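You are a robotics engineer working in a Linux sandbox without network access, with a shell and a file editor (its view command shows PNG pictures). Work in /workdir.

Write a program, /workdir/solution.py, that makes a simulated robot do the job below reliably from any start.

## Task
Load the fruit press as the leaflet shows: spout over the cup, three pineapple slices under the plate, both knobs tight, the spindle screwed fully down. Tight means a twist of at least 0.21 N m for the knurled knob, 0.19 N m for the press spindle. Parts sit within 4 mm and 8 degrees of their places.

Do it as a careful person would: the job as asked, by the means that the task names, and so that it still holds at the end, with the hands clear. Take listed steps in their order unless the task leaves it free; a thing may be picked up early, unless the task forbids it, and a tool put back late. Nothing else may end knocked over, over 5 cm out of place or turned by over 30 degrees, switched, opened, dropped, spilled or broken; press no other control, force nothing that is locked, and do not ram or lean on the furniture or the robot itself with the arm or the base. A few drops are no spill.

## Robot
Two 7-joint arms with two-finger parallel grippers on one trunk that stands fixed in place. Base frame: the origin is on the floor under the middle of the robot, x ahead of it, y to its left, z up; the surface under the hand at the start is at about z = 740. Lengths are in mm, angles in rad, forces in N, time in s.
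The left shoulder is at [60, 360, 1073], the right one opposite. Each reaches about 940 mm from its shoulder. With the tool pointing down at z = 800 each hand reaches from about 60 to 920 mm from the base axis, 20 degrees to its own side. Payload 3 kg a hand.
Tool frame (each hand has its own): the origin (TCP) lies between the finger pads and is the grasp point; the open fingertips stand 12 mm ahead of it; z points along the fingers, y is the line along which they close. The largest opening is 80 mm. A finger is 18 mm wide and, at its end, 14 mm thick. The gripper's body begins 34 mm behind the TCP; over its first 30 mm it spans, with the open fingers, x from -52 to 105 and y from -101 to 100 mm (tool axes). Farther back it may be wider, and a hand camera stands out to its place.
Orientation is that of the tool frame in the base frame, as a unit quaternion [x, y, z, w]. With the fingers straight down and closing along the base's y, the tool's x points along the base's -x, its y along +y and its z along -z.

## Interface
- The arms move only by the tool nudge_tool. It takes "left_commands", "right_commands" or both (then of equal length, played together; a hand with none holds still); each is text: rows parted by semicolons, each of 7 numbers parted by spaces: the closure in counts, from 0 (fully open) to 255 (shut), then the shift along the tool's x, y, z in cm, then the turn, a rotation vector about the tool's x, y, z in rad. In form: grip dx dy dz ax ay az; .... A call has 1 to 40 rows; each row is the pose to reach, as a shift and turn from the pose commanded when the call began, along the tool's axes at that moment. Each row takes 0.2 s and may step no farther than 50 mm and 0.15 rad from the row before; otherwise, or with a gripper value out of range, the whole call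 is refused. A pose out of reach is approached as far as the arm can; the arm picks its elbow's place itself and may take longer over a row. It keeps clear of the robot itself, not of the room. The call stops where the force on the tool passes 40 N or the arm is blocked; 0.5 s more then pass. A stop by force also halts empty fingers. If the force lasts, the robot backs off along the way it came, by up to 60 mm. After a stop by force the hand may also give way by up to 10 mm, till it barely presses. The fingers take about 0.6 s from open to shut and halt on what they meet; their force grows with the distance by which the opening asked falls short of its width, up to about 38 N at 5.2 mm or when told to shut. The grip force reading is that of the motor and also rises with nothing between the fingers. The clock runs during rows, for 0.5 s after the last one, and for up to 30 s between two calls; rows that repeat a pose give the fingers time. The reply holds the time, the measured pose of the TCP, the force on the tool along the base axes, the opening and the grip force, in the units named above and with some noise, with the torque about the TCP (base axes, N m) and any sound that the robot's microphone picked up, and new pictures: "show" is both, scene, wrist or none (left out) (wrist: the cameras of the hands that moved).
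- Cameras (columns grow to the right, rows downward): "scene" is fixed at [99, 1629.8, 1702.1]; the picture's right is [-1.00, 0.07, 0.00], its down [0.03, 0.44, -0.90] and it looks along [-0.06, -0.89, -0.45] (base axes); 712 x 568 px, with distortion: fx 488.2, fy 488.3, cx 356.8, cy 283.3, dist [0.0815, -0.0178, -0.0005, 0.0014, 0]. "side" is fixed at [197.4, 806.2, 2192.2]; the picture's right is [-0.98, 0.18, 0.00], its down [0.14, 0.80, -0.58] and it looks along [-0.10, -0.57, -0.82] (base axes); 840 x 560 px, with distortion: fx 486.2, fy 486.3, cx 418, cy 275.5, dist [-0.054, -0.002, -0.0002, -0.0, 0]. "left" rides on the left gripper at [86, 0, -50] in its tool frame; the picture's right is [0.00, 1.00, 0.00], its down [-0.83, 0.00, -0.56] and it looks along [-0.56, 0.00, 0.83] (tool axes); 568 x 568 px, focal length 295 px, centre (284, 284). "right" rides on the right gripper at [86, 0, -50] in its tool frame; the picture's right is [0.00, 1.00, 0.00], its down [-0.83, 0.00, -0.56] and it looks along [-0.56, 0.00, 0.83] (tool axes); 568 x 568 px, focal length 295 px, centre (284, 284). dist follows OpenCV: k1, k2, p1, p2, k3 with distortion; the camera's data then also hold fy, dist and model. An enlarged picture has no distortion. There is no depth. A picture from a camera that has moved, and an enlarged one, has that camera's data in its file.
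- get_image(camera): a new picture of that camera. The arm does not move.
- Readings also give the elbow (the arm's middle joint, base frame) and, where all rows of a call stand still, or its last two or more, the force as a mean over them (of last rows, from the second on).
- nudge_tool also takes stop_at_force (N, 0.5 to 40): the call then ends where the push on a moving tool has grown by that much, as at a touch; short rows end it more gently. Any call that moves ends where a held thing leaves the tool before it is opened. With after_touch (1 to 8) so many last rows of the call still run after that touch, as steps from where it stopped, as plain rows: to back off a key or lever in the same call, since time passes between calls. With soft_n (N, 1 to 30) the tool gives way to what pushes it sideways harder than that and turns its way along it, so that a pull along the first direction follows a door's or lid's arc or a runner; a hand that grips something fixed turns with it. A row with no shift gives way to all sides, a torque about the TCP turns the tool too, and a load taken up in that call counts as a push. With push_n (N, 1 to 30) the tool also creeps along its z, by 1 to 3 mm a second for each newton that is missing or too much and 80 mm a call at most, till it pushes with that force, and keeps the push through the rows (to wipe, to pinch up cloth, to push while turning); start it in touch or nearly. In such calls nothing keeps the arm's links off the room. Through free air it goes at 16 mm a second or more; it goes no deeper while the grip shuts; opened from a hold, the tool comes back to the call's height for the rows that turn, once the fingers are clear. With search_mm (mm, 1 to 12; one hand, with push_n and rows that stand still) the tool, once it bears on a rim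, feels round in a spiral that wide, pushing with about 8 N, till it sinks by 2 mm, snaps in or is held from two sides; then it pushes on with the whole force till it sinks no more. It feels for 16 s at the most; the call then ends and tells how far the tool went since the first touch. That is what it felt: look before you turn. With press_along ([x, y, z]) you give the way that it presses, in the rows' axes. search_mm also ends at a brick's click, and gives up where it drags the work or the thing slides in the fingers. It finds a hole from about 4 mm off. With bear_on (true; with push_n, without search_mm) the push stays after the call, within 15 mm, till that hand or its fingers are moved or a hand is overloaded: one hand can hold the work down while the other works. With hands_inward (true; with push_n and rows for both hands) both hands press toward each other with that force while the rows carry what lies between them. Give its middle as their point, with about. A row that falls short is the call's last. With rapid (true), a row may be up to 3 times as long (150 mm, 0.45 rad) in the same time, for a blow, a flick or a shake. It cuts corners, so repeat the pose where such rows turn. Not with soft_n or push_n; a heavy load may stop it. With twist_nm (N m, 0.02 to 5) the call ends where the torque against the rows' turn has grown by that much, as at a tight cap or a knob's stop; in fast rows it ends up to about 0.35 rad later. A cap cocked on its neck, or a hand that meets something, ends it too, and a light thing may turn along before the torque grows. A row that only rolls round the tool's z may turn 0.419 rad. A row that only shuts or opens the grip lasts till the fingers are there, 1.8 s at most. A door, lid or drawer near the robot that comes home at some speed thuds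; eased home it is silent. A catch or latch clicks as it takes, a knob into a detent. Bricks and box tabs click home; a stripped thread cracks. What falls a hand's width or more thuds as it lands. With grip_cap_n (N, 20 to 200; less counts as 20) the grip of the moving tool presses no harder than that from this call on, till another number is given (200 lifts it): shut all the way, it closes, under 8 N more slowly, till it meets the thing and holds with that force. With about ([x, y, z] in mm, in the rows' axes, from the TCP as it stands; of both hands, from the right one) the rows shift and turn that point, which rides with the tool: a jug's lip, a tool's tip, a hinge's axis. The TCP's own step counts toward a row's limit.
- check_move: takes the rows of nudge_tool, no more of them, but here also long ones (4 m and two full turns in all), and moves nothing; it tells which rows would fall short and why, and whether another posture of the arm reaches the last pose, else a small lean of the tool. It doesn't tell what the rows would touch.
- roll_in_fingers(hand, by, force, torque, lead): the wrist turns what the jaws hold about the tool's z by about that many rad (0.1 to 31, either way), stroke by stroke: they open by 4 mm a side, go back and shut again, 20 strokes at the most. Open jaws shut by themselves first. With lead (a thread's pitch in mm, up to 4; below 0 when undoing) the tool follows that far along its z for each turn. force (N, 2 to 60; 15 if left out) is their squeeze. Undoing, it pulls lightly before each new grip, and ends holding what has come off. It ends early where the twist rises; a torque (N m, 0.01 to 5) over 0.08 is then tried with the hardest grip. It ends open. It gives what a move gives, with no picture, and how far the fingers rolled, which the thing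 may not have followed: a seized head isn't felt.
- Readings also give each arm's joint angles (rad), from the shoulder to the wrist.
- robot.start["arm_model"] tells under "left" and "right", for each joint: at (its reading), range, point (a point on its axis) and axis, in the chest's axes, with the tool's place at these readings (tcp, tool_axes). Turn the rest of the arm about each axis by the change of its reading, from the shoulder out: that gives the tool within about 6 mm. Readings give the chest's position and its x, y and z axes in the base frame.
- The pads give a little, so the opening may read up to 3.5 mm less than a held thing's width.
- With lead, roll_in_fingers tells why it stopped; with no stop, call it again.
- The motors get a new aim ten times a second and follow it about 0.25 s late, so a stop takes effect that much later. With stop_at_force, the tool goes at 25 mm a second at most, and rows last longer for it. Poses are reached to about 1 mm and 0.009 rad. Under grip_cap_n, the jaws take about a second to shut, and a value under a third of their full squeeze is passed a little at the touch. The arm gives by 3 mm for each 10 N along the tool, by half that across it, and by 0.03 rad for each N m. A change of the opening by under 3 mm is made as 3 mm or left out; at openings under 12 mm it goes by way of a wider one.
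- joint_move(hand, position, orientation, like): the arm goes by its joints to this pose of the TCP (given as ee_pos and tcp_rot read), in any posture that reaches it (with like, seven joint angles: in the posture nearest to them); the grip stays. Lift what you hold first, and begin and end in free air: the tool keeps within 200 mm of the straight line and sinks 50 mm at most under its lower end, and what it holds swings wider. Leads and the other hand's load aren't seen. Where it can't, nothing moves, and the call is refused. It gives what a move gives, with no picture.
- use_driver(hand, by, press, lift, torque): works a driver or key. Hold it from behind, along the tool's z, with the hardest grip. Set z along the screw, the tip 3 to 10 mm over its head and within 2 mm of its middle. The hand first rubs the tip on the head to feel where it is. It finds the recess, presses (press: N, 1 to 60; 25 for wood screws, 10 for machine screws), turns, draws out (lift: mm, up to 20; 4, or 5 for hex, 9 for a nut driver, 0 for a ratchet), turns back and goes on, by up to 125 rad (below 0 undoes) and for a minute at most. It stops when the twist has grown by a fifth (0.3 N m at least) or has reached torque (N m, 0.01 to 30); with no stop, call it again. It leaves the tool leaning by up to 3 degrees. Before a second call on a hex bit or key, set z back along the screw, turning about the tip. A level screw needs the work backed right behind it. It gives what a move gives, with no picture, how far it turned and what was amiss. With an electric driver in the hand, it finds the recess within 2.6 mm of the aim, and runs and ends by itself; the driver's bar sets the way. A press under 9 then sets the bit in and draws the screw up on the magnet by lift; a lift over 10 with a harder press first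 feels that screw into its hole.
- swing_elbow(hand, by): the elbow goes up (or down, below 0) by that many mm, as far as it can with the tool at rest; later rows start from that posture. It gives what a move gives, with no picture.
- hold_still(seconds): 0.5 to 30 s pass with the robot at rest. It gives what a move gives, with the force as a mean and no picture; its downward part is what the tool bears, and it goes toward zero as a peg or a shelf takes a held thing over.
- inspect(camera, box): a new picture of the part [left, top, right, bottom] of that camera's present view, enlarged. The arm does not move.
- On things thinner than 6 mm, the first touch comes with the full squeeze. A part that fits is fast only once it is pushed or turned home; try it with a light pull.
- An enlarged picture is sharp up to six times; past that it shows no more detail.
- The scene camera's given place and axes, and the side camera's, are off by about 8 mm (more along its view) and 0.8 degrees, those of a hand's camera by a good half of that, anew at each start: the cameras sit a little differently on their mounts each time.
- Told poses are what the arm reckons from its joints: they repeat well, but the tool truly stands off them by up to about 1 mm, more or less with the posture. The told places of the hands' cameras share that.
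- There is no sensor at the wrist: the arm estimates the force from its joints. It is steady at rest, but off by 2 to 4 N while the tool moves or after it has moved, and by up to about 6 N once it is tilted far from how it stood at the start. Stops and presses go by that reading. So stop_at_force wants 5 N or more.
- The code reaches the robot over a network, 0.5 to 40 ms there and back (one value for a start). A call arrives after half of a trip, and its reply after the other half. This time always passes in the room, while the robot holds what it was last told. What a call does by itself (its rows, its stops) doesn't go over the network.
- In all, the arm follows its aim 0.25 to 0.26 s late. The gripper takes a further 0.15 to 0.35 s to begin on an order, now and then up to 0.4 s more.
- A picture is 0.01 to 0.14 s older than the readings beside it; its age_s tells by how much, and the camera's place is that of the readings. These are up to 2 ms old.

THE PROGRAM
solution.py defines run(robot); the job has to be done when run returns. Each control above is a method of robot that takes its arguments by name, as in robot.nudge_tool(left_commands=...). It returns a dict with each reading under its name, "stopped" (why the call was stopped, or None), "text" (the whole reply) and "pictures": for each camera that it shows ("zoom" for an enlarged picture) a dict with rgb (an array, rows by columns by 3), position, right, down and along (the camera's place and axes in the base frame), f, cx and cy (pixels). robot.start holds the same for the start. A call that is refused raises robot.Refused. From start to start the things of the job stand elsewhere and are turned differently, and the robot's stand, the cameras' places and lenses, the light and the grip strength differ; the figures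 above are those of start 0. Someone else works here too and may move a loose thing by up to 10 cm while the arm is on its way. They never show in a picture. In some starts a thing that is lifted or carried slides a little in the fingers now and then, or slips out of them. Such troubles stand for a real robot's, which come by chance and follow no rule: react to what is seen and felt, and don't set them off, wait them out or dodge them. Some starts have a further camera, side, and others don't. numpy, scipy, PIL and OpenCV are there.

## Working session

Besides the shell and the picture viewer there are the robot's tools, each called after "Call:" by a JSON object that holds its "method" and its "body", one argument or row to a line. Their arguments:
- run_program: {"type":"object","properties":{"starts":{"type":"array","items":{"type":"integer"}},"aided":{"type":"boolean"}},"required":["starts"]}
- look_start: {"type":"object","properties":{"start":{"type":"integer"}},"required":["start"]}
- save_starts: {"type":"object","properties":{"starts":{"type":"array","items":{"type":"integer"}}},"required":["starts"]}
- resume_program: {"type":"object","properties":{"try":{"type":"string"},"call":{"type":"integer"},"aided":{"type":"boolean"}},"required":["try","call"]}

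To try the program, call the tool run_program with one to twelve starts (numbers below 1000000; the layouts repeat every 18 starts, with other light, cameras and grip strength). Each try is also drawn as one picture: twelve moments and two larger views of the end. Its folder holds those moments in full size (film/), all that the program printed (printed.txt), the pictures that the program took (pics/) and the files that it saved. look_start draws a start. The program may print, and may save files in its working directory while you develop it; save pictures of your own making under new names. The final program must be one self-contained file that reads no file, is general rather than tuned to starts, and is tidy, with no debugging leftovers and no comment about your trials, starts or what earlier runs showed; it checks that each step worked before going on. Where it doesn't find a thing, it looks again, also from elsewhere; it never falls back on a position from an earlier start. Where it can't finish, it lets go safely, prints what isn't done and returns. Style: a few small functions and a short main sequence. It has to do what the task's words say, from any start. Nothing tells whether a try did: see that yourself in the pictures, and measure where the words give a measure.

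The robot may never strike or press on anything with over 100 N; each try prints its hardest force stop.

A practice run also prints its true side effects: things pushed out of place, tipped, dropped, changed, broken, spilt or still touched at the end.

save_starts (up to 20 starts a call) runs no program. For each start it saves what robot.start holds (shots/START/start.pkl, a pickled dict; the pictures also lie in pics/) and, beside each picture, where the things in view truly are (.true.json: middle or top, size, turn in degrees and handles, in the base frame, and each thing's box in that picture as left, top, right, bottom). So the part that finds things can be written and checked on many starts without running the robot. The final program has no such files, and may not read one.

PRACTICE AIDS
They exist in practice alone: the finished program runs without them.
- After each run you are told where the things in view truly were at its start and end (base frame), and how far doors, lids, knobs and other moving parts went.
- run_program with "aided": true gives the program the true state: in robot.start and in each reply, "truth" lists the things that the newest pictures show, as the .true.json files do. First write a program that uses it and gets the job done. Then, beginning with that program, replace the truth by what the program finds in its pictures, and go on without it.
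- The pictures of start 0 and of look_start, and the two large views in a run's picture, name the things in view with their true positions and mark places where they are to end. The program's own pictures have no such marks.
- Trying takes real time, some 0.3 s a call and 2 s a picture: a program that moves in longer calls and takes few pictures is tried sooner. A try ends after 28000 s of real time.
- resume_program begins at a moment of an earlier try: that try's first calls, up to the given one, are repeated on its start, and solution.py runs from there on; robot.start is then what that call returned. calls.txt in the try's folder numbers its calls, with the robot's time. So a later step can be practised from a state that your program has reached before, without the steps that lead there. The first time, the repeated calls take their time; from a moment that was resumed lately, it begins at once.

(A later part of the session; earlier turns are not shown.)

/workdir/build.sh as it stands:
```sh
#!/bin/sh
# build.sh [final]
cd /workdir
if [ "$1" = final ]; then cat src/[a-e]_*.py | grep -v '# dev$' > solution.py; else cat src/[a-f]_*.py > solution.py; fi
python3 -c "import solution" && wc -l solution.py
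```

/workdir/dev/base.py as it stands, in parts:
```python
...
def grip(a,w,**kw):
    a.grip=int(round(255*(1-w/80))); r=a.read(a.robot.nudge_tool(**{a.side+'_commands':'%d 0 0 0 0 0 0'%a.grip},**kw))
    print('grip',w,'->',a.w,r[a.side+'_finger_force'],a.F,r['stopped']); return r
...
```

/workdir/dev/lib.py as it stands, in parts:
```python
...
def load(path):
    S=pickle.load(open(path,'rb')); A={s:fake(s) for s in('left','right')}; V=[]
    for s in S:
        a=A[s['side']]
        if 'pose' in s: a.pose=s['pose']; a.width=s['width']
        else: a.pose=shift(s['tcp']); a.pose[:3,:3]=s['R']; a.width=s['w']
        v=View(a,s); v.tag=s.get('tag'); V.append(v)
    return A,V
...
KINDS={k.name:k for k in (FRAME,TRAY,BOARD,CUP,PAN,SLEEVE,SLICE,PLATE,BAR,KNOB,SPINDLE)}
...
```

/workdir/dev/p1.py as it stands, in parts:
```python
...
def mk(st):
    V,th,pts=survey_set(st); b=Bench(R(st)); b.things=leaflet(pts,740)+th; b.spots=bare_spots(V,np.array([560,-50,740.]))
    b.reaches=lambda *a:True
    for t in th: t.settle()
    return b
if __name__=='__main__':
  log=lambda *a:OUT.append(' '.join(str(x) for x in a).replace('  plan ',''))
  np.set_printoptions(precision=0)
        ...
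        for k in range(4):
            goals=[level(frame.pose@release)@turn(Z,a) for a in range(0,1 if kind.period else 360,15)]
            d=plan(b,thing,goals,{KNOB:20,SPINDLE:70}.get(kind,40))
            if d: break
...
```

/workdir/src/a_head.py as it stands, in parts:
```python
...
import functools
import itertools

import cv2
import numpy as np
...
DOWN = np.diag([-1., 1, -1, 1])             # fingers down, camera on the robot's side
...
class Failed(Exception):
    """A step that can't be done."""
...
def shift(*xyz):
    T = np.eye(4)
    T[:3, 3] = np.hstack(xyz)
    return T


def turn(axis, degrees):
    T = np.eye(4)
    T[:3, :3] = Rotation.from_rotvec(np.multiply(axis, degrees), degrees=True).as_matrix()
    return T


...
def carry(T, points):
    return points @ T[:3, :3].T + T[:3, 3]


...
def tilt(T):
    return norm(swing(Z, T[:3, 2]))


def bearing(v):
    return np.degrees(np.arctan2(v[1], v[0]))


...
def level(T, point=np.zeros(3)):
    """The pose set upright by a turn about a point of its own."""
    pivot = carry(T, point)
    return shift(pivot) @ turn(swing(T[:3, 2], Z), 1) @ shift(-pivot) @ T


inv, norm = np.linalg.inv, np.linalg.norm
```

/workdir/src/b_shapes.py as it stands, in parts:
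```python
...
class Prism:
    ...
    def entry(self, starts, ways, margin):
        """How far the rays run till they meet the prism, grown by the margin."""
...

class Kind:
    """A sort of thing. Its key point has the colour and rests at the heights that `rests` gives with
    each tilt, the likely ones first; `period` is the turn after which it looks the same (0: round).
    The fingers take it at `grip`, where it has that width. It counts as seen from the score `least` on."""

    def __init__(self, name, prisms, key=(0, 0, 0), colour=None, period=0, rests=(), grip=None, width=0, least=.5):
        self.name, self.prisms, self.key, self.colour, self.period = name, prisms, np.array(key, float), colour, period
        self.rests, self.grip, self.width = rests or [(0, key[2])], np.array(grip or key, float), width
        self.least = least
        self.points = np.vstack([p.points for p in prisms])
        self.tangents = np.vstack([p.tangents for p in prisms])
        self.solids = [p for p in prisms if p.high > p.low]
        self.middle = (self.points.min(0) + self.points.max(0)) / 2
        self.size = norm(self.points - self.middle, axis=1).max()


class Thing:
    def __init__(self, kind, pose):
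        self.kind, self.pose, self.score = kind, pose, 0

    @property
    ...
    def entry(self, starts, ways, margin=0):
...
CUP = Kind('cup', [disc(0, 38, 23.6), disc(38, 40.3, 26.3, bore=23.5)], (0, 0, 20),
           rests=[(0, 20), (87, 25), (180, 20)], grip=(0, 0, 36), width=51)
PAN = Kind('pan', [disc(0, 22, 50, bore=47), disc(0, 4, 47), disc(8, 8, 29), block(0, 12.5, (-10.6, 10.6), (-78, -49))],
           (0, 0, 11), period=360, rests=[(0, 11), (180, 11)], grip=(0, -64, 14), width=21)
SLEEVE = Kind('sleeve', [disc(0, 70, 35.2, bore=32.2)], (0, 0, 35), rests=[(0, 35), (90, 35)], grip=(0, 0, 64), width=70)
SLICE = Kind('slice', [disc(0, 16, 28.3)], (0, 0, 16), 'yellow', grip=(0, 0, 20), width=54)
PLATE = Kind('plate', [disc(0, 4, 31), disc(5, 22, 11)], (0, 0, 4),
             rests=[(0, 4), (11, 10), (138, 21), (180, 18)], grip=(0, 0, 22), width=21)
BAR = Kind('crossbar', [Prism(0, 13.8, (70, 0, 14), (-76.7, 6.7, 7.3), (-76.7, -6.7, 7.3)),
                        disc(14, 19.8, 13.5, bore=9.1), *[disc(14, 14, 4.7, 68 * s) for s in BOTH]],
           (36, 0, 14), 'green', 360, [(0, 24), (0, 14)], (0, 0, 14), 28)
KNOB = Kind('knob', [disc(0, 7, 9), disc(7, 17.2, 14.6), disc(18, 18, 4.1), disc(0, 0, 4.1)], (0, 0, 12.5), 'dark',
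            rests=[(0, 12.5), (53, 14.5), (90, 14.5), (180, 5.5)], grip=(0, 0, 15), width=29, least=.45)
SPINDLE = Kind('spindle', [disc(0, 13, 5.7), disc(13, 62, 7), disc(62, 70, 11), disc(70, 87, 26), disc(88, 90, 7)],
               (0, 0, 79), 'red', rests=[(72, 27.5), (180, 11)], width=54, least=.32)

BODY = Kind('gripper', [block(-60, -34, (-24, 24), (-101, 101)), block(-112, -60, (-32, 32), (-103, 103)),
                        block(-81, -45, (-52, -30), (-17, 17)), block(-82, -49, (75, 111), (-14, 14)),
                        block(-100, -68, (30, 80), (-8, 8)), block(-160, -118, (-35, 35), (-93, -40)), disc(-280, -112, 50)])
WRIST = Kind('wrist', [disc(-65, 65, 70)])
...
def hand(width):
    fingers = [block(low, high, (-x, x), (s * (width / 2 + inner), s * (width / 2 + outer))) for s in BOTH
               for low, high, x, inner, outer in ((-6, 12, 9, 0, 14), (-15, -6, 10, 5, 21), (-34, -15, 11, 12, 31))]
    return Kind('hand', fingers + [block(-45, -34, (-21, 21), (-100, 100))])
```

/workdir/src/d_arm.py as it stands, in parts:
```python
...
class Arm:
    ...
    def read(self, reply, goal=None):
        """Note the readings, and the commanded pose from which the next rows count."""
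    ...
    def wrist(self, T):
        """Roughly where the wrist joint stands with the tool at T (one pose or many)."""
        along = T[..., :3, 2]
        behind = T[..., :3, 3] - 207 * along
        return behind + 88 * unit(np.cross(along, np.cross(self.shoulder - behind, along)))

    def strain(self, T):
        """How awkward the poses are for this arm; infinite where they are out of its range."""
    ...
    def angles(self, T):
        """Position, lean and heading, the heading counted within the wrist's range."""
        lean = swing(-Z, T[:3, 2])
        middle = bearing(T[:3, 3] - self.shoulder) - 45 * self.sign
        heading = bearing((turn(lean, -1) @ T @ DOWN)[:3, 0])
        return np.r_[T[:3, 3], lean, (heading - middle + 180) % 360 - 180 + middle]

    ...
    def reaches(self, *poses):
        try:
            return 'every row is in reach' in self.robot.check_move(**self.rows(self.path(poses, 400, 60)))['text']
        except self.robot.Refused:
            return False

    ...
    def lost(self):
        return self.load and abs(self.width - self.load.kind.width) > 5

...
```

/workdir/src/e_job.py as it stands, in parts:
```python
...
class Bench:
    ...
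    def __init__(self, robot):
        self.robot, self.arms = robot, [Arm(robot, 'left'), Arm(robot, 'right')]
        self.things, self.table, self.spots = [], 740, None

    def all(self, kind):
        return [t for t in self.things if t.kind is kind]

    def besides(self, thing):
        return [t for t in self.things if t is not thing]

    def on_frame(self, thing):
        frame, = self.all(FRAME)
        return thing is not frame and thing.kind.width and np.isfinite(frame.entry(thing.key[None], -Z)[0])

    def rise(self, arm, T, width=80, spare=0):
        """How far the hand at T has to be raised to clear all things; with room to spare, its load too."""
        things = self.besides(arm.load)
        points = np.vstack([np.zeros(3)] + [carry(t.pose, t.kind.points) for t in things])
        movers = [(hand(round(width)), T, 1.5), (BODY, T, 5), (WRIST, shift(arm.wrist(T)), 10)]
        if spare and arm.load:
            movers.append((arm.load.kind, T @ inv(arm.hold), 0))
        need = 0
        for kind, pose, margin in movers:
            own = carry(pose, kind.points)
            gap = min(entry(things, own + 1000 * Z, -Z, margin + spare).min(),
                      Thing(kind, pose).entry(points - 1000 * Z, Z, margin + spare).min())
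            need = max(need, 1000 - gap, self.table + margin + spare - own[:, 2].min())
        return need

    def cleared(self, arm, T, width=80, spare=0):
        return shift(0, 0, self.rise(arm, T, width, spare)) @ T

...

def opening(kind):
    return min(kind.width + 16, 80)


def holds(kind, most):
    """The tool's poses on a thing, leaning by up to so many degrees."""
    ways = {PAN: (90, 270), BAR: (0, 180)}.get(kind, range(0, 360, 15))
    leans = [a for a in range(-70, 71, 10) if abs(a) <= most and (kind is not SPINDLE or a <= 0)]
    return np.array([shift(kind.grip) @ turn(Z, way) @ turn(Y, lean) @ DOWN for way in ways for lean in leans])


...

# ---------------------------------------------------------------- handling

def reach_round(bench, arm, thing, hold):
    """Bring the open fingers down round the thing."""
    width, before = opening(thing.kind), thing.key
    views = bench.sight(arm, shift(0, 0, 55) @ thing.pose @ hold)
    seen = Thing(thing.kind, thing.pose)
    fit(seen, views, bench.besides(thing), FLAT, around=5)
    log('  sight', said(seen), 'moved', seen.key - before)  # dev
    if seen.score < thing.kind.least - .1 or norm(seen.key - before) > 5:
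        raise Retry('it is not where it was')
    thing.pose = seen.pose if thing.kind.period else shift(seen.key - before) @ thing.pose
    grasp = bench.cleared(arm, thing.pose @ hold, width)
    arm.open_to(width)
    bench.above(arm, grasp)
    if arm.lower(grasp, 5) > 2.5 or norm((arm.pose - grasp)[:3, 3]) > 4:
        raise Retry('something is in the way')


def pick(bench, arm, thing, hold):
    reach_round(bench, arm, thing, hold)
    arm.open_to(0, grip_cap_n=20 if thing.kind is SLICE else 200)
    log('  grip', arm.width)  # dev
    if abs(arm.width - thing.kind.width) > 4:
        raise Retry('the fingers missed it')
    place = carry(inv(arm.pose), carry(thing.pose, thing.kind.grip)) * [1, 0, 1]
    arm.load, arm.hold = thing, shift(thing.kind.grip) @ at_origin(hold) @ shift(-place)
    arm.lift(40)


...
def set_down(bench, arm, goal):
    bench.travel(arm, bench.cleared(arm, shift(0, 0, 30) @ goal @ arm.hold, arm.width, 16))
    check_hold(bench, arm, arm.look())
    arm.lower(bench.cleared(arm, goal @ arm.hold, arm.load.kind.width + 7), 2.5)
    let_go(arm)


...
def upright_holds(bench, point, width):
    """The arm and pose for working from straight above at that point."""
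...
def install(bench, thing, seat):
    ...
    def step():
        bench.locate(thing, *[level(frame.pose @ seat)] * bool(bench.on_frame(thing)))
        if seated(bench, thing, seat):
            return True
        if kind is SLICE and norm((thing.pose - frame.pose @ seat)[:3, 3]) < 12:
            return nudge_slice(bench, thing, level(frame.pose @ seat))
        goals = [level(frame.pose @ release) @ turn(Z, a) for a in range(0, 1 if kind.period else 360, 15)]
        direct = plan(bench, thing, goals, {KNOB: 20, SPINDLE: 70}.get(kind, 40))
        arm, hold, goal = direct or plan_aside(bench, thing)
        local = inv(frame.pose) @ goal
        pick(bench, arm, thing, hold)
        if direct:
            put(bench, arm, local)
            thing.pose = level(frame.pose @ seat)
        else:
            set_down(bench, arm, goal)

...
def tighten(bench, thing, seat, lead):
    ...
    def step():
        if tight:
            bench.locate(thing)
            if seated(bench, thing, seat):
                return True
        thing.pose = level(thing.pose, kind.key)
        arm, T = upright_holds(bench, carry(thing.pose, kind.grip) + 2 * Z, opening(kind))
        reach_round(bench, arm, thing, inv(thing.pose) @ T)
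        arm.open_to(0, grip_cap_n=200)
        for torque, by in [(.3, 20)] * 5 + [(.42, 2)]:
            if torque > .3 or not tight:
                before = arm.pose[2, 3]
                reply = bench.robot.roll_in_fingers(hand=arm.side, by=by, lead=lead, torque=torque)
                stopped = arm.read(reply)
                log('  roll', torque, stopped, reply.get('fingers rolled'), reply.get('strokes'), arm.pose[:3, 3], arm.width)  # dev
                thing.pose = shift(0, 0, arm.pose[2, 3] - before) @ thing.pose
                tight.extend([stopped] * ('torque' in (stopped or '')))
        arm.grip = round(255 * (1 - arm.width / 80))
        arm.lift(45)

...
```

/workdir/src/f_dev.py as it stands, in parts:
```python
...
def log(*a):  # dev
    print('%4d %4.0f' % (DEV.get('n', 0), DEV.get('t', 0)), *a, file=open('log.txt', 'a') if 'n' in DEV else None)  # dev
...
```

```bash
cd /workdir && export OMP_NUM_THREADS=1; sed -i "s/^  log=lambda/  import lib; lib.log=lambda/" dev/p1.py; python3 dev/p1.py 0; python3 dev/p1.py 1 2 3 4 5 6 7 8 9 12 13 14 16
```

```text
== 0 [673.  -6. 797.] 1
cup t0 0.6s left cost 4.3 pick [726. 306. 781.   0.   0.   0. -44.] put [675. -98. 789.   0.  -0.   0. -89.] 47
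pan t0 0.6s   no plan 9 |   no plan 34 |   no plan 0 | there is no way to take or put down the pan
sleeve t0 0.1s left cost 1.5 pick [786. 266. 809.  -6.  -8.   0. -34.] put [673.  -6. 865.  -5.  -9.   0. -29.] 9
slice t0 0.1s left cost 0.8 pick [638. 302. 765.  -7.  -7.   0. -45.] put [673.  -6. 886.  -7.  -7.   0. -44.] 6
slice t0 0.1s left cost 0.7 pick [629. 161. 764.  -9.  -4.   0. -67.] put [673.  -6. 886.  -7.  -7.   0. -44.] 6
slice t0 0.1s left cost 0.7 pick [502. 183. 760.  -9.  -3.   0. -70.] put [673.  -6. 886.  -7.  -7.   0. -44.] 8
plate t11 0.1s right cost 1.0 pick [ 553. -463.  768.    2.  -11.    0.   27.] put [673.  -6. 878.   0.  -0.   0.  61.] 4
crossbar t0 0.0s right cost 2.2 pick [ 703. -350.  778.  -10.    1.    0.   83.] put [673.  -6. 911.   0. -10.   0. 181.] 2
knob t0 0.0s right cost 0.0 pick [ 598. -398.  765.    0.    0.    0.   47.] put [605.  -8. 929.   0.  -0.   0.  76.] 2
knob t53 1.2s   no plan 0 |   no plan 48 |   no plan 48 |   no plan 46 |   no plan 0 | there is no way to take or put down the knob
spindle t70 0.0s right cost 8.9 pick [ 636. -274.  778.   41.   -2.    0.  -70.] put [673.  -6. 970.  29.  -7.   0.  76.] 2
== 1 [ 678. -180.  796.] -90
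sleeve t0 0.1s left cost 6.3 pick [735. 115. 808. -17. -11.   0. -56.] put [ 678. -180.  864.  -19.   -5.    0.  -75.] 11
spindle t71 2.0s   no plan 82 |   no plan 80 |   no plan 0 | there is no way to take or put down the spindle
== 2 [ 673. -114.  796.] -92
spindle t74 0.1s right cost 16.9 pick [ 783. -388.  768.   -0.   14.    0.    1.] put [ 673. -114.  969.   51.  -32.    0.   58.] 3
== 3 [700. -55. 795.] -89
spindle t72 0.0s right cost 10.5 pick [ 574. -282.  778.   33.  -29.    0.  207.] put [700. -55. 968.  29.  -7.   0.  76.] 2
== 4 [628. -51. 796.] -91
knob t0 7.8s   no plan 105 |   no plan 266 |   no plan 213 |   no plan 86 |   no plan 0 | there is no way to take or put down the knob
knob t89 0.3s   no plan 22 | right cost 8.5 pick [ 465. -442.  756.    5.  -28.    0.   10.] put [ 380. -120.  758.  -39.   10.    0.   75.] 6 | aside t0 | right cost 0.0 pick [ 380. -121.  757.    0.   -0.    0.   76.] put [ 627. -119.  928.    0.    0.    0.   74.] 2
spindle t72 3.4s   no plan 75 |   no plan 75 |   no plan 0 | there is no way to take or put down the spindle
== 5 [ 632. -216.  797.] -93
knob t55 0.2s   no plan 0 | right cost 4.5 pick [ 731. -379.  757.    0.    5.    0.   -1.] put [ 389. -128.  758.   29.    8.    0.  105.] 2 | aside t0 | right cost 0.0 pick [ 390. -129.  757.    0.    0.    0.   74.] put [ 628. -284.  929.    0.   -0.    0.   57.] 2
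spindle t71 0.0s right cost 9.6 pick [ 687. -567.  778.   34.  -27.    0. -107.] put [ 632. -216.  970.   25.  -16.    0.   57.] 2
== 6 [714. -33. 796.] 174
spindle t70 0.1s right cost 8.5 pick [ 788. -194.  777.  -20.  -26.    0.  115.] put [714. -33. 969.  37. -14.   0.  69.] 4
== 7 [ 602. -151.  796.] 90
cup t0 2.8s right cost 10.6 pick [682. 189. 780.   3. -20.   0.  10.] put [ 694. -151.  788.   10.   17.    0.  150.] 221
pan t0 0.2s left cost 7.5 pick [657.  40. 759.  -0.  10.   0.   1.] put [ 666. -151.  811.   -0.  -10.    0. -180.] 12
spindle t70 1.5s   no plan 85 |   no plan 77 |   no plan 0 | there is no way to take or put down the spindle
== 8 [630. -49. 795.] -90
spindle t71 0.0s right cost 9.8 pick [ 544. -237.  777.   41.  -11.    0.  -83.] put [630. -49. 968.  29.  -8.   0.  75.] 2
== 9 [ 634. -150.  796.] -90
spindle t72 0.2s right cost 11.4 pick [ 699. -331.  778.   -7.   10.    0.   36.] put [ 634. -150.  969.   52.  -30.    0.   60.] 9
== 12 [557. -56. 795.] 91
spindle t72 1.0s   no plan 47 |   no plan 47 |   no plan 0 | there is no way to take or put down the spindle
== 13 [638.  -9. 796.] -96
knob t87 0.3s   no plan 25 | right cost 8.1 pick [ 555. -410.  756.   27.   -2.    0.   85.] put [ 400. -100.  758.  -39.   10.    0.   75.] 6 | aside t0 | right cost 0.0 pick [ 400. -101.  757.    0.   -0.    0.   76.] put [631. -77. 928.   0.  -0.   0.  69.] 2
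spindle t72 0.1s right cost 14.9 pick [ 751. -208.  772.   14.   12.    0.    4.] put [636. -11. 970.  48. -36.   0.  54.] 5
== 14 [704. -96. 796.] -97
knob t179 0.1s   no plan 0 |   no plan 0 |   no plan 0 |   no plan 0 |   no plan 0 | there is no way to take or put down the knob
spindle t73 0.0s right cost 10.2 pick [ 595. -290.  778.   40.  -18.    0.  -94.] put [704. -97. 970.  28. -11.   0.  68.] 2
== 16 [753. -55. 795.] -93
pan t0 0.1s left cost 6.3 pick [698. 157. 761.   0. -30.   0.   0.] put [689. -52. 811.  -1. -30.   0.  -3.] 7
spindle t71 2.3s   no plan 107 |   no plan 105 |   no plan 0 | there is no way to take or put down the spindle/workdir/src/d_arm.py:36: RuntimeWarning: divide by zero encountered in divide
  flat = x[..., :2] - z[..., :2] * x[..., 2:] / (z[..., 2:] - 1)
/workdir/src/d_arm.py:36: RuntimeWarning: invalid value encountered in divide
  flat = x[..., :2] - z[..., :2] * x[..., 2:] / (z[..., 2:] - 1)
/workdir/src/d_arm.py:36: RuntimeWarning: divide by zero encountered in divide
  flat = x[..., :2] - z[..., :2] * x[..., 2:] / (z[..., 2:] - 1)
/workdir/src/d_arm.py:36: RuntimeWarning: invalid value encountered in divide
  flat = x[..., :2] - z[..., :2] * x[..., 2:] / (z[..., 2:] - 1)
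```

```bash
cd /workdir && export OMP_NUM_THREADS=1; cat > dev/p2.py <<'E'
from p1 import *
def why(b,arm,T,width):
    out=[]
    for kind,pose,margin in [(hand(round(width)),T,1.5),(BODY,T,5),(WRIST,shift(arm.wrist(T)),10)]:
        own=carry(pose,kind.points); best=(b.table+margin-own[:,2].min(),'table')
        for t in b.things:
            g=min(t.entry(own+1000*Z,-Z,margin).min(),Thing(kind,pose).entry(carry(t.pose,t.kind.points)-1000*Z,Z,margin).min())
            best=max(best,(1000-g,t.kind.name))
        if best[0]>0: out.append('%s/%s %.1f'%(kind.name[:4],best[1][:6],best[0]))
    return out
if __name__=='__main__':
  st=int(sys.argv[1]); kind=KINDS[sys.argv[2]]; b=mk(st); t=b.all(kind)[int(sys.argv[3])]
  print(t.key,tilt(t.pose),bearing(t.pose[:3,2]))
  arm=b.arms[int(sys.argv[4])]
  for way in eval(sys.argv[5]):
    for lean in eval(sys.argv[6]):
        T=t.pose@shift(kind.grip)@turn(Z,way)@turn(Y,lean)@DOWN
        print(way,lean,'%.1f'%arm.strain(T),round(norm(arm.wrist(T)-arm.shoulder)),arm.angles(T)[3:].round(),why(b,arm,T,opening(kind)))
E
python3 dev/p2.py 0 pan 0 0 "(90,270)" "(-20,0,20)"; python3 dev/p2.py 0 knob 1 1 "(0,180)" "(-70,-50,-30,30,50,70)";python3 dev/p2.py 1 spindle 0 1 "(0,15,345,180)" "(-70,-50,-30,50)"; python3 dev/p2.py 7 spindle 0 1 "(0,15,345,180)" "(-70,-50,-30,50)"; python3 dev/p2.py 4 knob 0 1 "range(0,360,45)" "(-20,0,20)"
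```

```text
[762.32 157.55 755.68] 0.0 -159.4977751579487
90 -20 1.5 540 [  0. -20.   0.   0.] ['grip/frame 19.1']
90 0 0.5 592 [ 0. -0.  0.  0.] ['grip/frame 8.9']
90 20 4.1 661 [-0. 20.  0.  0.] ['grip/sleeve 17.1']
270 -20 5.3 661 [  -0.   20.    0. -180.] ['grip/sleeve 17.1']
270 0 1.7 592 [   0.   -0.    0. -180.] ['grip/frame 8.9']
270 20 2.7 540 [   0.  -20.    0. -180.] ['grip/frame 19.1']
[ 817.71 -442.58  755.4 ] 53.399754824721285 -39.95280473281548
0 -70 3.1 645 [-11. -13.   0. -40.] ['hand/board 8.3', 'grip/board 16.6']
0 -50 6.0 694 [  2.   3.   0. -40.] ['hand/board 6.2']
0 -30 inf 757 [ 15.  18.   0. -40.] ['hand/board 7.9']
0 30 inf 938 [ 54.  64.   0. -40.] ['hand/board 4.5', 'grip/table 34.6']
0 50 inf 970 [ 66.  79.   0. -40.] ['hand/table 15.5', 'grip/table 101.5', 'wris/table 75.8']
0 70 inf 975 [ 79.  95.   0. -40.] ['hand/table 26.9', 'grip/table 183.9', 'wris/table 186.7']
180 -70 inf 975 [ 79.  95.   0. 140.] ['hand/table 26.9', 'grip/table 183.9', 'wris/table 186.7']
180 -50 inf 970 [ 66.  79.   0. 140.] ['hand/table 15.5', 'grip/table 115.1', 'wris/table 75.8']
180 -30 inf 938 [ 54.  64.   0. 140.] ['hand/board 4.5', 'grip/table 92.7']
180 30 inf 757 [ 15.  18.   0. 140.] ['hand/board 8.2']
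180 50 6.5 694 [  2.   3.   0. 140.] ['hand/board 6.3']
180 70 3.6 645 [-11. -13.   0. 140.] ['hand/board 8.3']
[ 730.59 -371.04  776.89] 71.11443743031086 -157.4221978984255
0 -70 inf 586 [  0.  -1.   0. 203.] []
0 -50 inf 536 [  8. -19.   0. 203.] []
0 -30 inf 511 [ 16. -38.   0. 203.] ['hand/board 4.8', 'grip/board 9.5']
0 50 inf 568 [  47. -112.    0.  203.] ['hand/board 55.3', 'grip/board 156.4', 'wris/knob 104.8']
15 -70 inf 569 [-12.  -7.   0. 208.] ['grip/frame 69.2']
15 -50 inf 525 [ -2. -25.   0. 210.] []
15 -30 inf 509 [  8. -42.   0. 213.] ['grip/crossb 7.8']
15 50 inf 582 [  70.  -97.    0. -128.] ['hand/board 39.9', 'grip/board 160.1', 'wris/knob 97.7']
345 -70 3.7 606 [ 14.   4.   0. 198.] ['hand/board 8.2', 'grip/board 9.9']
345 -50 4.3 550 [ 19. -16.   0. 195.] ['hand/board 16.1', 'grip/board 20.3']
345 -30 7.2 517 [ 24. -35.   0. 192.] ['hand/board 25.9', 'grip/board 31.7']
345 50 inf 553 [  20. -118.    0.  173.] ['hand/board 77.4', 'grip/table 149.3', 'wris/knob 92.9']
180 -70 inf 631 [  54. -130.    0.   23.] ['hand/board 62.4', 'grip/board 226.6', 'wris/knob 175.9']
180 -50 inf 568 [  47. -112.    0.   23.] ['hand/board 55.3', 'grip/spindl 162.1', 'wris/knob 104.8']
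180 -30 inf 525 [ 39. -93.   0.  23.] ['hand/board 43.3', 'grip/crossb 127.7', 'wris/knob 33.7']
180 50 1.2 536 [  8. -19.   0.  23.] []
[ 766.52 -468.1   776.64] 69.57256552088568 -150.99190809872823
0 -70 inf 634 [ -0.   0.   0. 209.] ['hand/board 26.0']
0 -50 inf 589 [  9. -17.   0. 209.] ['hand/board 28.3']
0 -30 inf 563 [ 19. -35.   0. 209.] ['hand/board 28.9']
0 50 inf 620 [  58. -105.    0.  209.] ['hand/board 52.1', 'grip/knob 163.9', 'wris/knob 98.8']
15 -70 inf 607 [-12.  -7.   0. 214.] ['hand/board 37.8', 'grip/board 6.3']
15 -50 inf 570 [  -0.  -23.    0. -143.] ['hand/board 37.8', 'grip/crossb 8.2']
15 -30 inf 554 [  12.  -39.    0. -141.] ['hand/board 39.0', 'grip/crossb 23.1']
15 50 inf 643 [  79.  -88.    0. -122.] ['hand/board 65.9', 'grip/table 143.7', 'wris/knob 102.5']
345 -70 inf 664 [ 12.   7.   0. 204.] ['hand/board 16.6']
345 -50 inf 611 [ 20. -12.   0. 201.] ['hand/board 17.8']
345 -30 inf 575 [ 27. -31.   0. 199.] ['hand/board 19.5']
345 50 inf 597 [  33. -113.    0.  180.] ['hand/board 41.4', 'grip/knob 161.1', 'wris/knob 84.4']
180 -70 inf 676 [  68. -122.    0.   29.] ['hand/board 62.3', 'grip/board 221.5', 'wris/crossb 182.5']
180 -50 inf 620 [  58. -105.    0.   29.] ['hand/board 52.1', 'grip/knob 163.9', 'wris/knob 98.8']
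180 -30 inf 580 [ 48. -87.   0.  29.] ['hand/board 29.2', 'grip/board 100.5', 'wris/knob 33.0']
180 50 1.0 589 [  9. -17.   0.  29.] ['hand/board 28.3']
[ 721.31 -322.09  751.48] 8.529207255260677e-07 0.0
0 -20 3.4 594 [-20.  -0.   0. -90.] ['hand/leafle 79.4', 'grip/leafle 89.0']
0 0 2.4 585 [  0.   0.   0. -90.] ['hand/leafle 71.6', 'grip/leafle 83.9']
0 20 3.4 587 [ 20.   0.   0. -90.] ['hand/leafle 69.4', 'grip/leafle 82.0']
45 -20 2.1 550 [-14. -14.   0. -45.] ['hand/leafle 22.6', 'grip/leafle 33.4']
45 0 1.1 585 [  0.   0.   0. -45.] ['hand/leafle 42.8', 'grip/leafle 55.7']
45 20 3.3 635 [ 14.  14.   0. -45.] ['hand/leafle 64.8', 'grip/leafle 79.9']
90 -20 1.3 532 [  0. -20.   0.   0.] ['hand/spindl 20.2', 'grip/spindl 26.6']
90 0 0.3 585 [0. 0. 0. 0.] ['hand/spindl 6.6', 'grip/spindl 13.4']
90 20 3.7 657 [-0. 20.  0.  0.] ['hand/board 5.7', 'grip/leafle 26.7']
135 -20 1.0 545 [ 14. -14.   0.  45.] ['hand/board 47.2', 'grip/board 17.4']
135 0 0.0 585 [ 0.  0.  0. 45.] ['hand/board 48.5', 'grip/board 6.0']
135 20 2.4 640 [-14.  14.   0.  45.] ['hand/board 47.4', 'grip/leafle 28.1']
180 -20 1.2 587 [20.  0.  0. 90.] ['hand/leafle 68.6', 'grip/leafle 82.0']
180 0 0.2 585 [ 0.  0.  0. 90.] ['hand/leafle 71.6', 'grip/leafle 83.9']
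180 20 1.3 594 [-20.  -0.   0.  90.] ['hand/leafle 79.5', 'grip/leafle 89.1']
225 -20 3.1 635 [ 14.  14.   0. 135.] ['hand/leafle 67.1', 'grip/leafle 79.9']
225 0 0.9 585 [  0.   0.   0. 135.] ['hand/leafle 45.2', 'grip/leafle 56.1']
225 20 1.9 550 [-14. -14.   0. 135.] ['hand/leafle 24.3', 'grip/leafle 34.3']
270 -20 5.5 657 [ -0.  20.   0. 180.] ['hand/board 5.4', 'grip/leafle 140.8']
270 0 2.2 585 [  0.   0.   0. 180.] ['hand/spindl 5.4', 'grip/leafle 82.7']
270 20 3.1 532 [  0. -20.   0. 180.] ['hand/spindl 19.5', 'grip/spindl 26.6']
315 -20 inf 640 [-14.  14.   0. 225.] ['hand/board 47.1', 'grip/leafle 94.5']
315 0 inf 585 [  0.   0.   0. 225.] ['hand/board 48.5', 'grip/leafle 41.5']
315 20 inf 545 [ 14. -14.   0. 225.] ['hand/board 47.2', 'grip/board 17.4']
```

```bash
cd /workdir && export OMP_NUM_THREADS=1; cat > dev/ed.py <<'E'
def sub(path, a, b, n=1):
    path='/workdir/src/'+path
    s=open(path).read(); assert s.count(a)==n,(path,a,s.count(a)); open(path,'w').write(s.replace(a,b))
def between(path, a, z, b):
    path='/workdir/src/'+path
    s=open(path).read(); assert s.count(a)==1,(path,a,s.count(a)); i=s.index(a); j=s.index(z,i) if z else len(s); open(path,'w').write(s[:i]+b+s[j:])
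E
python3 - <<'E'
import sys; sys.path.insert(0,'dev')
from ed import *
sub('a_head.py','import itertools\n','import itertools\nfrom collections import namedtuple\n')
between('b_shapes.py','class Kind:','        self.points = np.vstack([p.points','''Grip = namedtuple('Grip', 'point width slack')      # where the fingers shut, on what width, and how much higher they may


class Kind:
    """A sort of thing. Its key point has the colour and rests at the heights that `rests` gives with each
    tilt, the likely ones first; `period` is the turn after which it looks the same (0: round).
    It counts as seen from the score `least` on."""

    def __init__(self, name, prisms, key=(0, 0, 0), colour=None, period=0, rests=(), grips=(), least=.5):
        self.name, self.prisms, self.key, self.colour, self.period = name, prisms, np.array(key, float), colour, period
        self.rests, self.grips, self.least = rests or [(0, key[2])], grips, least
''')
sub('b_shapes.py','''        self.kind, self.pose, self.score = kind, pose, 0
''','''        self.kind, self.pose, self.score, self.grip = kind, pose, 0, None
''')
sub('b_shapes.py','grip=(0, 0, 36), width=51)','grips=[Grip(36 * Z, 51, 8)])')
sub('b_shapes.py','grip=(0, -64, 14), width=21)','grips=[Grip(14 * Z - 64 * Y, 21, 4)])')
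sub('b_shapes.py',' grip=(0, 0, 64), width=70)','\n              grips=[Grip(64 * Z, 70, 8)])')
sub('b_shapes.py','grip=(0, 0, 20), width=54)','grips=[Grip(20 * Z, 54, 3)])')
sub('b_shapes.py','grip=(0, 0, 22), width=21)','grips=[Grip(22 * Z, 21, 4)])')
sub('b_shapes.py','(0, 0, 14), 28)','[Grip(14 * Z, 28, 5)])')
sub('b_shapes.py','grip=(0, 0, 15), width=29,','grips=[Grip(13 * Z, 29, 11)],')
sub('b_shapes.py',"rests=[(72, 27.5), (180, 11)], width=54, least=.32)","rests=[(72, 27.5), (180, 11)],\n               grips=[Grip(79 * Z, 53, 9), Grip(48 * Z, 14, 6)], least=.32)")
sub('d_arm.py','self.load.kind.width','self.load.grip.width')
sub('d_arm.py','(z[..., 2:] - 1)','(z[..., 2:] - 1.000001)')
sub('e_job.py','''        self.things, self.table, self.spots = [], 740, None
''','''        self.things, self.table, self.spots = [], 740, None
        self.room = 8                           # the gap between an open finger and what it is to take
''')
sub('e_job.py','thing is not frame and thing.kind.width and np.isfinite(frame.entry(thing.key[None], -Z)[0])','bool(thing.kind.grips) and np.isfinite(frame.entry(thing.key[None], -Z)[0])')
sub('e_job.py',"movers = [(hand(round(width)), T, 1.5), (BODY, T, 5), (WRIST, shift(arm.wrist(T)), 10)]","movers = [(hand(round(width)), T, self.room / 5), (BODY, T, self.room / 2), (WRIST, shift(arm.wrist(T)), self.room)]")
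sub('e_job.py','''    def on_frame(self, thing):''','''    def opening(self, thing):
        return min(thing.grip.width + 2 * self.room, 80)

    def on_frame(self, thing):''')
between('e_job.py','def opening(kind):','# ---------------------------------------------------------------- handling','''def holds(kind, grip, leans):
    """The tool's poses in a thing's frame."""
    ways = {PAN: (90, 270), BAR: (0, 180)}.get(kind, range(0, 360, 15))
    return np.array([shift(grip.point) @ turn(Z, way) @ turn(Y, lean) @ DOWN for way in ways for lean in leans])


def easiest(bench, thing, arms, options, goals):
    """The least awkward arm, hold and goal with which the thing can be taken and put down, if there are any."""
    kind, held, known = thing.kind, arms[0].load is thing, {}

    def checked(arm, T, width, slack):
        key = arm, width, *np.round(T.ravel(), 1)
        if key not in known:
            P = bench.cleared(arm, T, width)
            known[key] = P if P[2, 3] - T[2, 3] <= slack and bench.reaches(arm, shift(0, 0, 30) @ P, P) else None
        return known[key]

    costs = np.array([arm.strain(goals[:, None] @ options) + (0 if held else arm.strain(thing.pose @ options)) for arm in arms])
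    costs += 2 * (1 + options[:, 2, 2]) + (kind is PAN) * (options[:, 1, 0] > 0)
    slack = thing.grip.slack * (1.3 - bench.room / 10)
    for index in np.argsort(costs, axis=None)[:(costs < 30).sum()]:
        a, g, h = np.unravel_index(index, costs.shape)
        arm = arms[a]
        grasp = arm.pose if held else checked(arm, thing.pose @ options[h], bench.opening(thing), slack)
        if grasp is not None:
            hold, load, arm.load = inv(thing.pose) @ grasp, arm.load, thing
            end = checked(arm, goals[g] @ hold, thing.grip.width + 7, 4 if kind is SLICE else 1.5)
            arm.load = load
            if end is not None:
                log('  plan', arm.side, 'cost %.1f' % costs[a, g, h], 'room', bench.room, 'w', thing.grip.width, 'pick', arm.angles(grasp), 'put', arm.angles(end), len(known))  # dev
                return arm, hold, goals[g]


def plan(bench, thing, goals, grips, leans):
    """How to bring the thing to one of the goals, with as much room round the hand as there is."""
    carrier = [arm for arm in bench.arms if arm.load is thing]
    for bench.room, thing.grip in itertools.product((8, 5, 3), [thing.grip] if carrier else grips):
        options = carrier[0].hold[None] if carrier else holds(thing.kind, thing.grip, leans)
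        if way := easiest(bench, thing, carrier or bench.arms, options, np.array(goals)):
            return way
    log('  no plan')  # dev


def plan_aside(bench, thing):
    """A plan to put the thing on a bare spot in easy reach of both hands, as nearly upright as can be."""
    kind = thing.kind
    spots = bench.spots[bench.spots[:, 3] > min(kind.size + 25, bench.spots[:, 3].max() - 1)]
    points = np.vstack([carry(t.pose, t.kind.points[::5]) for t in bench.besides(thing)])
    room = np.minimum(spots[:, 3], norm(spots[:, None, :2] - points[:, :2], axis=2).min(1)).clip(0, kind.size + 90)
    spot = spots[(room - .15 * norm(spots[:, :2] - [480, -100], axis=1)).argmax()]
    for rest in sorted(lean for lean, _ in kind.rests):
        goals = []
        for lean in (rest, rest + 20) if kind is KNOB else (rest,):
            for heading in range(-60, 61, 15) if lean > 45 else range(0, 360, 15):
                T = turn(Z, heading) @ turn(Y, lean) @ shift(-kind.middle)
                goals.append(shift(spot[:2], bench.table - carry(T, kind.points)[:, 2].min()) @ T)
        if way := plan(bench, thing, goals, kind.grips, range(-180, 180, 10)):
            return way
    raise Failed('there is no way to take or put down the ' + kind.name)


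def plan_seat(bench, thing, goal):
    """A plan to seat the thing, in a hold that suits its fit and lets the camera see it go in."""
    goals = [goal @ turn(Z, a) for a in range(0, 1 if thing.kind.period else 360, 15)]
    leans = {KNOB: range(-20, 21, 10), SPINDLE: range(-50, 1, 10)}.get(thing.kind, range(-40, 41, 10))
    return plan(bench, thing, goals, thing.kind.grips[:1], leans)


''')
sub('e_job.py','width, before = opening(thing.kind), thing.key','width, before = bench.opening(thing), thing.key')
sub('e_job.py','thing.kind.width','thing.grip.width',3)
sub('e_job.py','arm.load.kind.width','arm.load.grip.width')
sub('e_job.py','thing.kind.grip)','thing.grip.point)',2)
sub('e_job.py','''        goals = [level(frame.pose @ release) @ turn(Z, a) for a in range(0, 1 if kind.period else 360, 15)]
        direct = plan(bench, thing, goals, {KNOB: 20, SPINDLE: 70}.get(kind, 40))
''','''        direct = plan_seat(bench, thing, level(frame.pose @ release))
''')
sub('e_job.py','''        thing.pose = level(thing.pose, kind.key)
        arm, T = upright_holds(bench, carry(thing.pose, kind.grip) + 2 * Z, opening(kind))
''','''        thing.pose, thing.grip, bench.room = level(thing.pose, kind.key), kind.grips[0], 6
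        arm, T = upright_holds(bench, carry(thing.pose, thing.grip.point) + 3 * Z, bench.opening(thing))
''')
E
python3 - <<'E'
s=open('/workdir/dev/p1.py').read()
s=s.replace("""            goals=[level(frame.pose@release)@turn(Z,a) for a in range(0,1 if kind.period else 360,15)]
            d=plan(b,thing,goals,{KNOB:20,SPINDLE:70}.get(kind,40))""","            d=plan_seat(b,thing,level(frame.pose@release))").replace(">6 or",">6 or 'room 8' not in OUT[0] or")
open('/workdir/dev/p1.py','w').write(s)
E
(python3 dev/p1.py 0 1 2 3 4 5 6 > /tmp/a.txt 2>&1 &  python3 dev/p1.py 7 8 9 12 13 14 16 > /tmp/b.txt 2>&1; wait; cat /tmp/a.txt /tmp/b.txt | sed 's/\. */ /g; s/  */ /g')
```

```text
== 0 [673 -6 797 ] 1
knob t53 0 8s no plan | right cost 8 9 room 5 w 29 pick [ 818 -443 763 2 3 0 -40 ] put [ 469 -102 761 29 -8 0 75 ] 9 | aside t0 | right cost 2 5 room 8 w 29 pick [470 -99 755 10 -2 0 76 ] put [741 -4 927 7 -7 0 46 ] 2
spindle t70 0 0s right cost 8 7 room 8 w 53 pick [ 636 -274 778 41 -2 0 -70 ] put [673 -6 970 29 -7 0 76 ] 2
== 1 [ 678 -180 796 ] -90
sleeve t0 0 1s left cost 6 1 room 8 w 70 pick [735 115 808 -17 -11 0 -56 ] put [ 678 -180 864 -19 -5 0 -75 ] 11
spindle t71 2 6s no plan | right cost 1 7 room 8 w 53 pick [ 731 -371 777 0 -1 0 23 ] put [ 406 -178 770 2 1 0 120 ] 2 | aside t72 | right cost 9 1 room 8 w 53 pick [ 406 -178 770 41 14 0 -50 ] put [ 678 -180 969 26 -15 0 60 ] 2
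== 2 [ 673 -114 796 ] -92
spindle t74 0 1s no plan | right cost 3 0 room 8 w 53 pick [ 783 -388 768 0 -6 0 1 ] put [406 -42 770 7 -4 0 60 ] 2 | aside t72 | right cost 7 0 room 8 w 53 pick [406 -42 770 -36 21 0 60 ] put [ 673 -114 969 29 -9 0 73 ] 2
== 3 [700 -55 795 ] -89
spindle t72 0 0s right cost 10 2 room 8 w 53 pick [ 574 -282 778 33 -29 0 207 ] put [700 -55 968 29 -7 0 76 ] 2
== 4 [628 -51 796 ] -91
knob t0 1 5s right cost 1 9 room 5 w 29 pick [ 721 -322 760 -0 10 0 0 ] put [630 17 934 -9 -5 0 119 ] 40
knob t89 0 5s no plan | right cost 7 5 room 8 w 29 pick [ 467 -442 756 5 -28 0 10 ] put [ 380 -119 757 -39 10 0 75 ] 3 | aside t0 | right cost 0 0 room 8 w 29 pick [ 380 -121 755 0 -0 0 76 ] put [ 627 -119 926 0 0 0 74 ] 2
spindle t72 3 7s no plan | right cost 2 1 room 8 w 53 pick [ 689 -204 777 7 -4 0 62 ] put [ 386 -102 770 7 -4 0 60 ] 4 | aside t72 | right cost 7 0 room 8 w 53 pick [ 386 -102 770 -36 21 0 60 ] put [628 -51 969 29 -8 0 74 ] 2
== 5 [ 632 -216 797 ] -93
knob t55 0 2s no plan | right cost 4 1 room 8 w 29 pick [ 729 -379 760 0 15 0 -1 ] put [ 390 -131 759 19 5 0 105 ] 8 | aside t0 | right cost 0 0 room 8 w 29 pick [ 390 -129 755 0 0 0 74 ] put [ 628 -284 927 0 -0 0 57 ] 2
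spindle t71 0 0s right cost 9 3 room 8 w 53 pick [ 687 -567 778 34 -27 0 -107 ] put [ 632 -216 970 25 -16 0 57 ] 2
== 6 [714 -33 796 ] 174
knob t9 0 8s right cost 0 2 room 5 w 29 pick [ 675 -386 760 9 1 0 36 ] put [646 -25 932 0 0 0 69 ] 2
spindle t70 0 1s right cost 8 0 room 8 w 53 pick [ 788 -194 777 -20 -26 0 115 ] put [714 -33 969 37 -14 0 69 ] 3
== 7 [ 602 -151 796 ] 90
cup t0 3 1s right cost 10 4 room 8 w 51 pick [682 189 780 3 -20 0 10 ] put [ 694 -151 788 10 17 0 150 ] 241
spindle t70 3 9s no plan | right cost 6 8 room 8 w 14 pick [ 792 -454 766 -5 9 0 29 ] put [391 -42 761 -7 -4 0 120 ] 17 | aside t72 | left cost 7 2 room 8 w 53 pick [406 -68 770 28 16 0 -60 ] put [ 602 -151 969 -40 0 0 -90 ] 2
== 8 [630 -49 795 ] -90
spindle t71 0 0s right cost 9 5 room 8 w 53 pick [ 544 -237 777 41 -11 0 -83 ] put [630 -49 968 29 -8 0 75 ] 2
== 9 [ 634 -150 796 ] -90
spindle t72 0 5s right cost 9 0 room 5 w 53 pick [ 699 -331 782 -13 18 0 36 ] put [ 633 -153 970 43 -25 0 60 ] 3
== 12 [557 -56 795 ] 91
crossbar t0 0 2s right cost 2 5 room 5 w 28 pick [ 600 -305 773 0 0 0 -90 ] put [557 -56 905 0 -0 0 91 ] 2
spindle t72 3 9s no plan | right cost 3 1 room 8 w 14 pick [ 665 -237 769 -4 -7 0 -26 ] put [361 -98 761 7 -4 0 60 ] 6 | aside t72 | right cost 7 1 room 8 w 53 pick [376 -72 770 -28 16 0 60 ] put [557 -56 968 39 -10 0 76 ] 3
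== 13 [638 -9 796 ] -96
knob t87 0 6s no plan | right cost 7 1 room 8 w 29 pick [ 555 -408 756 27 -2 0 85 ] put [400 -99 757 -39 10 0 75 ] 3 | aside t0 | right cost 0 0 room 8 w 29 pick [ 400 -101 755 0 -0 0 76 ] put [631 -77 926 0 -0 0 69 ] 2
spindle t72 0 0s right cost 14 6 room 8 w 53 pick [ 751 -208 770 13 22 0 5 ] put [638 -11 969 50 -6 0 84 ] 2
== 14 [704 -96 796 ] -97
knob t179 11 5s no plan | no plan | no plan | right cost 10 3 room 3 w 29 pick [ 630 -522 755 28 -9 0 72 ] put [447 -94 759 -35 -20 0 120 ] 4 | aside t110 | no plan | right cost 14 3 room 3 w 29 pick [ 452 -103 764 52 30 0 -60 ] put [ 448 -107 755 29 -8 0 75 ] 51 | aside t0 | right cost 0 0 room 8 w 29 pick [450 -99 755 0 -0 0 76 ] put [ 696 -164 926 0 0 0 68 ] 2
spindle t73 0 0s right cost 10 0 room 8 w 53 pick [ 595 -290 777 40 -18 0 -94 ] put [704 -97 970 28 -11 0 68 ] 2
== 16 [753 -55 795 ] -93
pan t0 0 1s left cost 6 1 room 8 w 21 pick [698 157 759 0 -30 0 0 ] put [689 -52 811 -1 -30 0 -3 ] 7
spindle t71 9 8s no plan | right cost 5 7 room 5 w 14 pick [ 777 -371 768 4 8 0 -25 ] put [471 -92 760 -7 -4 0 120 ] 20 | aside t72 | right cost 9 2 room 8 w 53 pick [ 486 -118 770 41 14 0 -50 ] put [753 -55 968 20 -22 0 42 ] 2
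```

```bash
cd /workdir && ./build.sh
```

```text
1156 solution.py
```

Call:
{"method": "run_program", "body": {
  "starts": [0,1,4],
  "aided": true
}}

```text
start 0: the program ran to its end; ended at 798 s after 508 calls; force stops 0; side effects: none; picture: runs/016_start0/film.png
truly, at the start (base frame, mm): fruit press frame middle [673.0, -36.0, 829.0], turned 1.0 degrees; juice cup middle [725.0, 305.0, 764.0], turned -90.0 degrees; spouted juice pan middle [747.0, 157.0, 755.0], turned -90.0 degrees; perforated sleeve middle [785.0, 265.0, 779.0], turned -90.0 degrees; pineapple slice middle [638.0, 301.0, 752.0], turned -90.0 degrees; pineapple slice middle [502.0, 183.0, 748.0], turned -27.0 degrees; pineapple slice middle [629.0, 161.0, 752.0], turned -163.0 degrees; press plate middle [555.0, -463.0, 757.0], turned 93.0 degrees; press crossbar middle [703.0, -350.0, 770.0], turned -97.0 degrees; knurled knob middle [815.0, -441.0, 754.0], turned -20.0 degrees; knurled knob middle [597.0, -399.0, 759.0], turned 88.0 degrees; press spindle middle [631.0, -241.0, 765.0], turned 100.0 degrees; press parts board middle [703.0, -350.0, 765.0], turned -97.0 degrees; red press tray middle [710.0, 215.0, 745.0], turned -90.0 degrees; fruit press leaflet middle [967.0, -32.0, 873.0], turned -93.0 degrees
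truly, at the end (base frame, mm): fruit press frame middle [673.0, -36.0, 829.0], turned 1.0 degrees; juice cup middle [675.0, -98.0, 772.0], turned -116.0 degrees; spouted juice pan middle [674.0, -20.0, 807.0], turned 2.0 degrees; perforated sleeve middle [674.0, -5.0, 835.0], turned -45.0 degrees; pineapple slice middle [638.0, 301.0, 752.0], turned -90.0 degrees; pineapple slice middle [673.0, -4.0, 829.0], turned -18.0 degrees; pineapple slice middle [671.0, -6.0, 812.0], turned -154.0 degrees; press plate middle [555.0, -463.0, 757.0], turned 93.0 degrees; press crossbar middle [703.0, -350.0, 770.0], turned -97.0 degrees; knurled knob middle [815.0, -441.0, 754.0], turned -20.0 degrees; knurled knob middle [597.0, -399.0, 759.0], turned 88.0 degrees; press spindle middle [631.0, -241.0, 765.0], turned 100.0 degrees
pan: the press is not where it was; trying again
Stopped: the slice is not in place. Not done: slices, plate, crossbar, knobs, spindle.

start 1: the program ran to its end; ended at 549 s after 363 calls; force stops 0; side effects: none; picture: runs/016_start1/film.png
truly, at the start (base frame, mm): fruit press frame middle [648.0, -180.0, 829.0], turned -90.0 degrees; juice cup middle [675.0, 155.0, 764.0], turned -90.0 degrees; spouted juice pan middle [697.0, 7.0, 755.0], turned -90.0 degrees; perforated sleeve middle [735.0, 115.0, 779.0], turned -90.0 degrees; pineapple slice middle [526.0, 223.0, 748.0], turned -50.0 degrees; pineapple slice middle [412.0, 38.0, 748.0], turned 127.0 degrees; pineapple slice middle [588.0, -21.0, 752.0], turned 10.0 degrees; press plate middle [571.0, -614.0, 751.0], turned -47.0 degrees; press crossbar middle [659.0, -458.0, 770.0], turned -93.0 degrees; knurled knob middle [563.0, -362.0, 759.0], turned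 -146.0 degrees; knurled knob middle [503.0, -511.0, 749.0], turned 116.0 degrees; press spindle middle [760.0, -358.0, 764.0], turned 45.0 degrees; red press tray middle [660.0, 65.0, 745.0], turned -90.0 degrees; press parts board middle [659.0, -458.0, 765.0], turned -93.0 degrees
truly, at the end (base frame, mm): fruit press frame middle [648.0, -180.0, 829.0], turned -90.0 degrees; juice cup middle [586.0, -180.0, 772.0], turned -58.0 degrees; spouted juice pan middle [664.0, -180.0, 807.0], turned -90.0 degrees; perforated sleeve middle [678.0, -180.0, 835.0], turned -58.0 degrees; pineapple slice middle [526.0, 223.0, 748.0], turned -50.0 degrees; pineapple slice middle [677.0, -181.0, 829.0], turned 87.0 degrees; pineapple slice middle [677.0, -182.0, 812.0], turned 15.0 degrees; press plate middle [571.0, -614.0, 751.0], turned -47.0 degrees; press crossbar middle [659.0, -458.0, 770.0], turned -93.0 degrees; knurled knob middle [563.0, -362.0, 759.0], turned -146.0 degrees; knurled knob middle [503.0, -511.0, 749.0], turned 116.0 degrees; press spindle middle [760.0, -358.0, 764.0], turned 45.0 degrees; press parts board middle [659.0, -458.0, 765.0], turned -93.0 degrees
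Stopped: the slice is not in place. Not done: slices, plate, crossbar, knobs, spindle.

start 4: the program ran to its end; ended at 163 s after 96 calls; force stops 0; side effects: none; picture: runs/016_start4/film.png
truly, at the start (base frame, mm): fruit press frame middle [598.0, -50.0, 829.0], turned -91.0 degrees; juice cup middle [721.0, 377.0, 760.0], turned 75.0 degrees; spouted juice pan middle [662.0, 140.0, 755.0], turned -89.0 degrees; perforated sleeve middle [697.0, 248.0, 779.0], turned -89.0 degrees; pineapple slice middle [549.0, 281.0, 752.0], turned -89.0 degrees; pineapple slice middle [392.0, 233.0, 748.0], turned 16.0 degrees; pineapple slice middle [553.0, 109.0, 752.0], turned 11.0 degrees; press plate middle [460.0, -340.0, 757.0], turned 38.0 degrees; press crossbar middle [596.0, -314.0, 770.0], turned -86.0 degrees; knurled knob middle [721.0, -321.0, 749.0], turned 27.0 degrees; knurled knob middle [471.0, -441.0, 754.0], turned -80.0 degrees; press spindle middle [672.0, -234.0, 767.0], turned -118.0 degrees; press parts board middle [596.0, -314.0, 765.0], turned -86.0 degrees; red press tray middle [623.0, 197.0, 745.0], turned -89.0 degrees; fruit press leaflet middle [859.0, -120.0, 873.0], turned -90.0 degrees
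truly, at the end (base frame, mm): fruit press frame middle [598.0, -50.0, 829.0], turned -91.0 degrees; juice cup middle [537.0, -49.0, 772.0], turned 93.0 degrees; spouted juice pan middle [662.0, 140.0, 755.0], turned -89.0 degrees; perforated sleeve middle [697.0, 248.0, 779.0], turned -89.0 degrees; pineapple slice middle [549.0, 281.0, 752.0], turned -89.0 degrees; pineapple slice middle [392.0, 233.0, 748.0], turned 16.0 degrees; pineapple slice middle [553.0, 109.0, 752.0], turned 11.0 degrees; press plate middle [460.0, -340.0, 757.0], turned 38.0 degrees; press crossbar middle [596.0, -314.0, 770.0], turned -86.0 degrees; knurled knob middle [721.0, -321.0, 749.0], turned 27.0 degrees; knurled knob middle [471.0, -441.0, 754.0], turned -80.0 degrees; press spindle middle [672.0, -234.0, 767.0], turned -118.0 degrees; press parts board middle [596.0, -314.0, 765.0], turned -86.0 degrees
Stopped: there is no way to take or put down the pan. Not done: pan, sleeve, slices, plate, crossbar, knobs, spindle.
```

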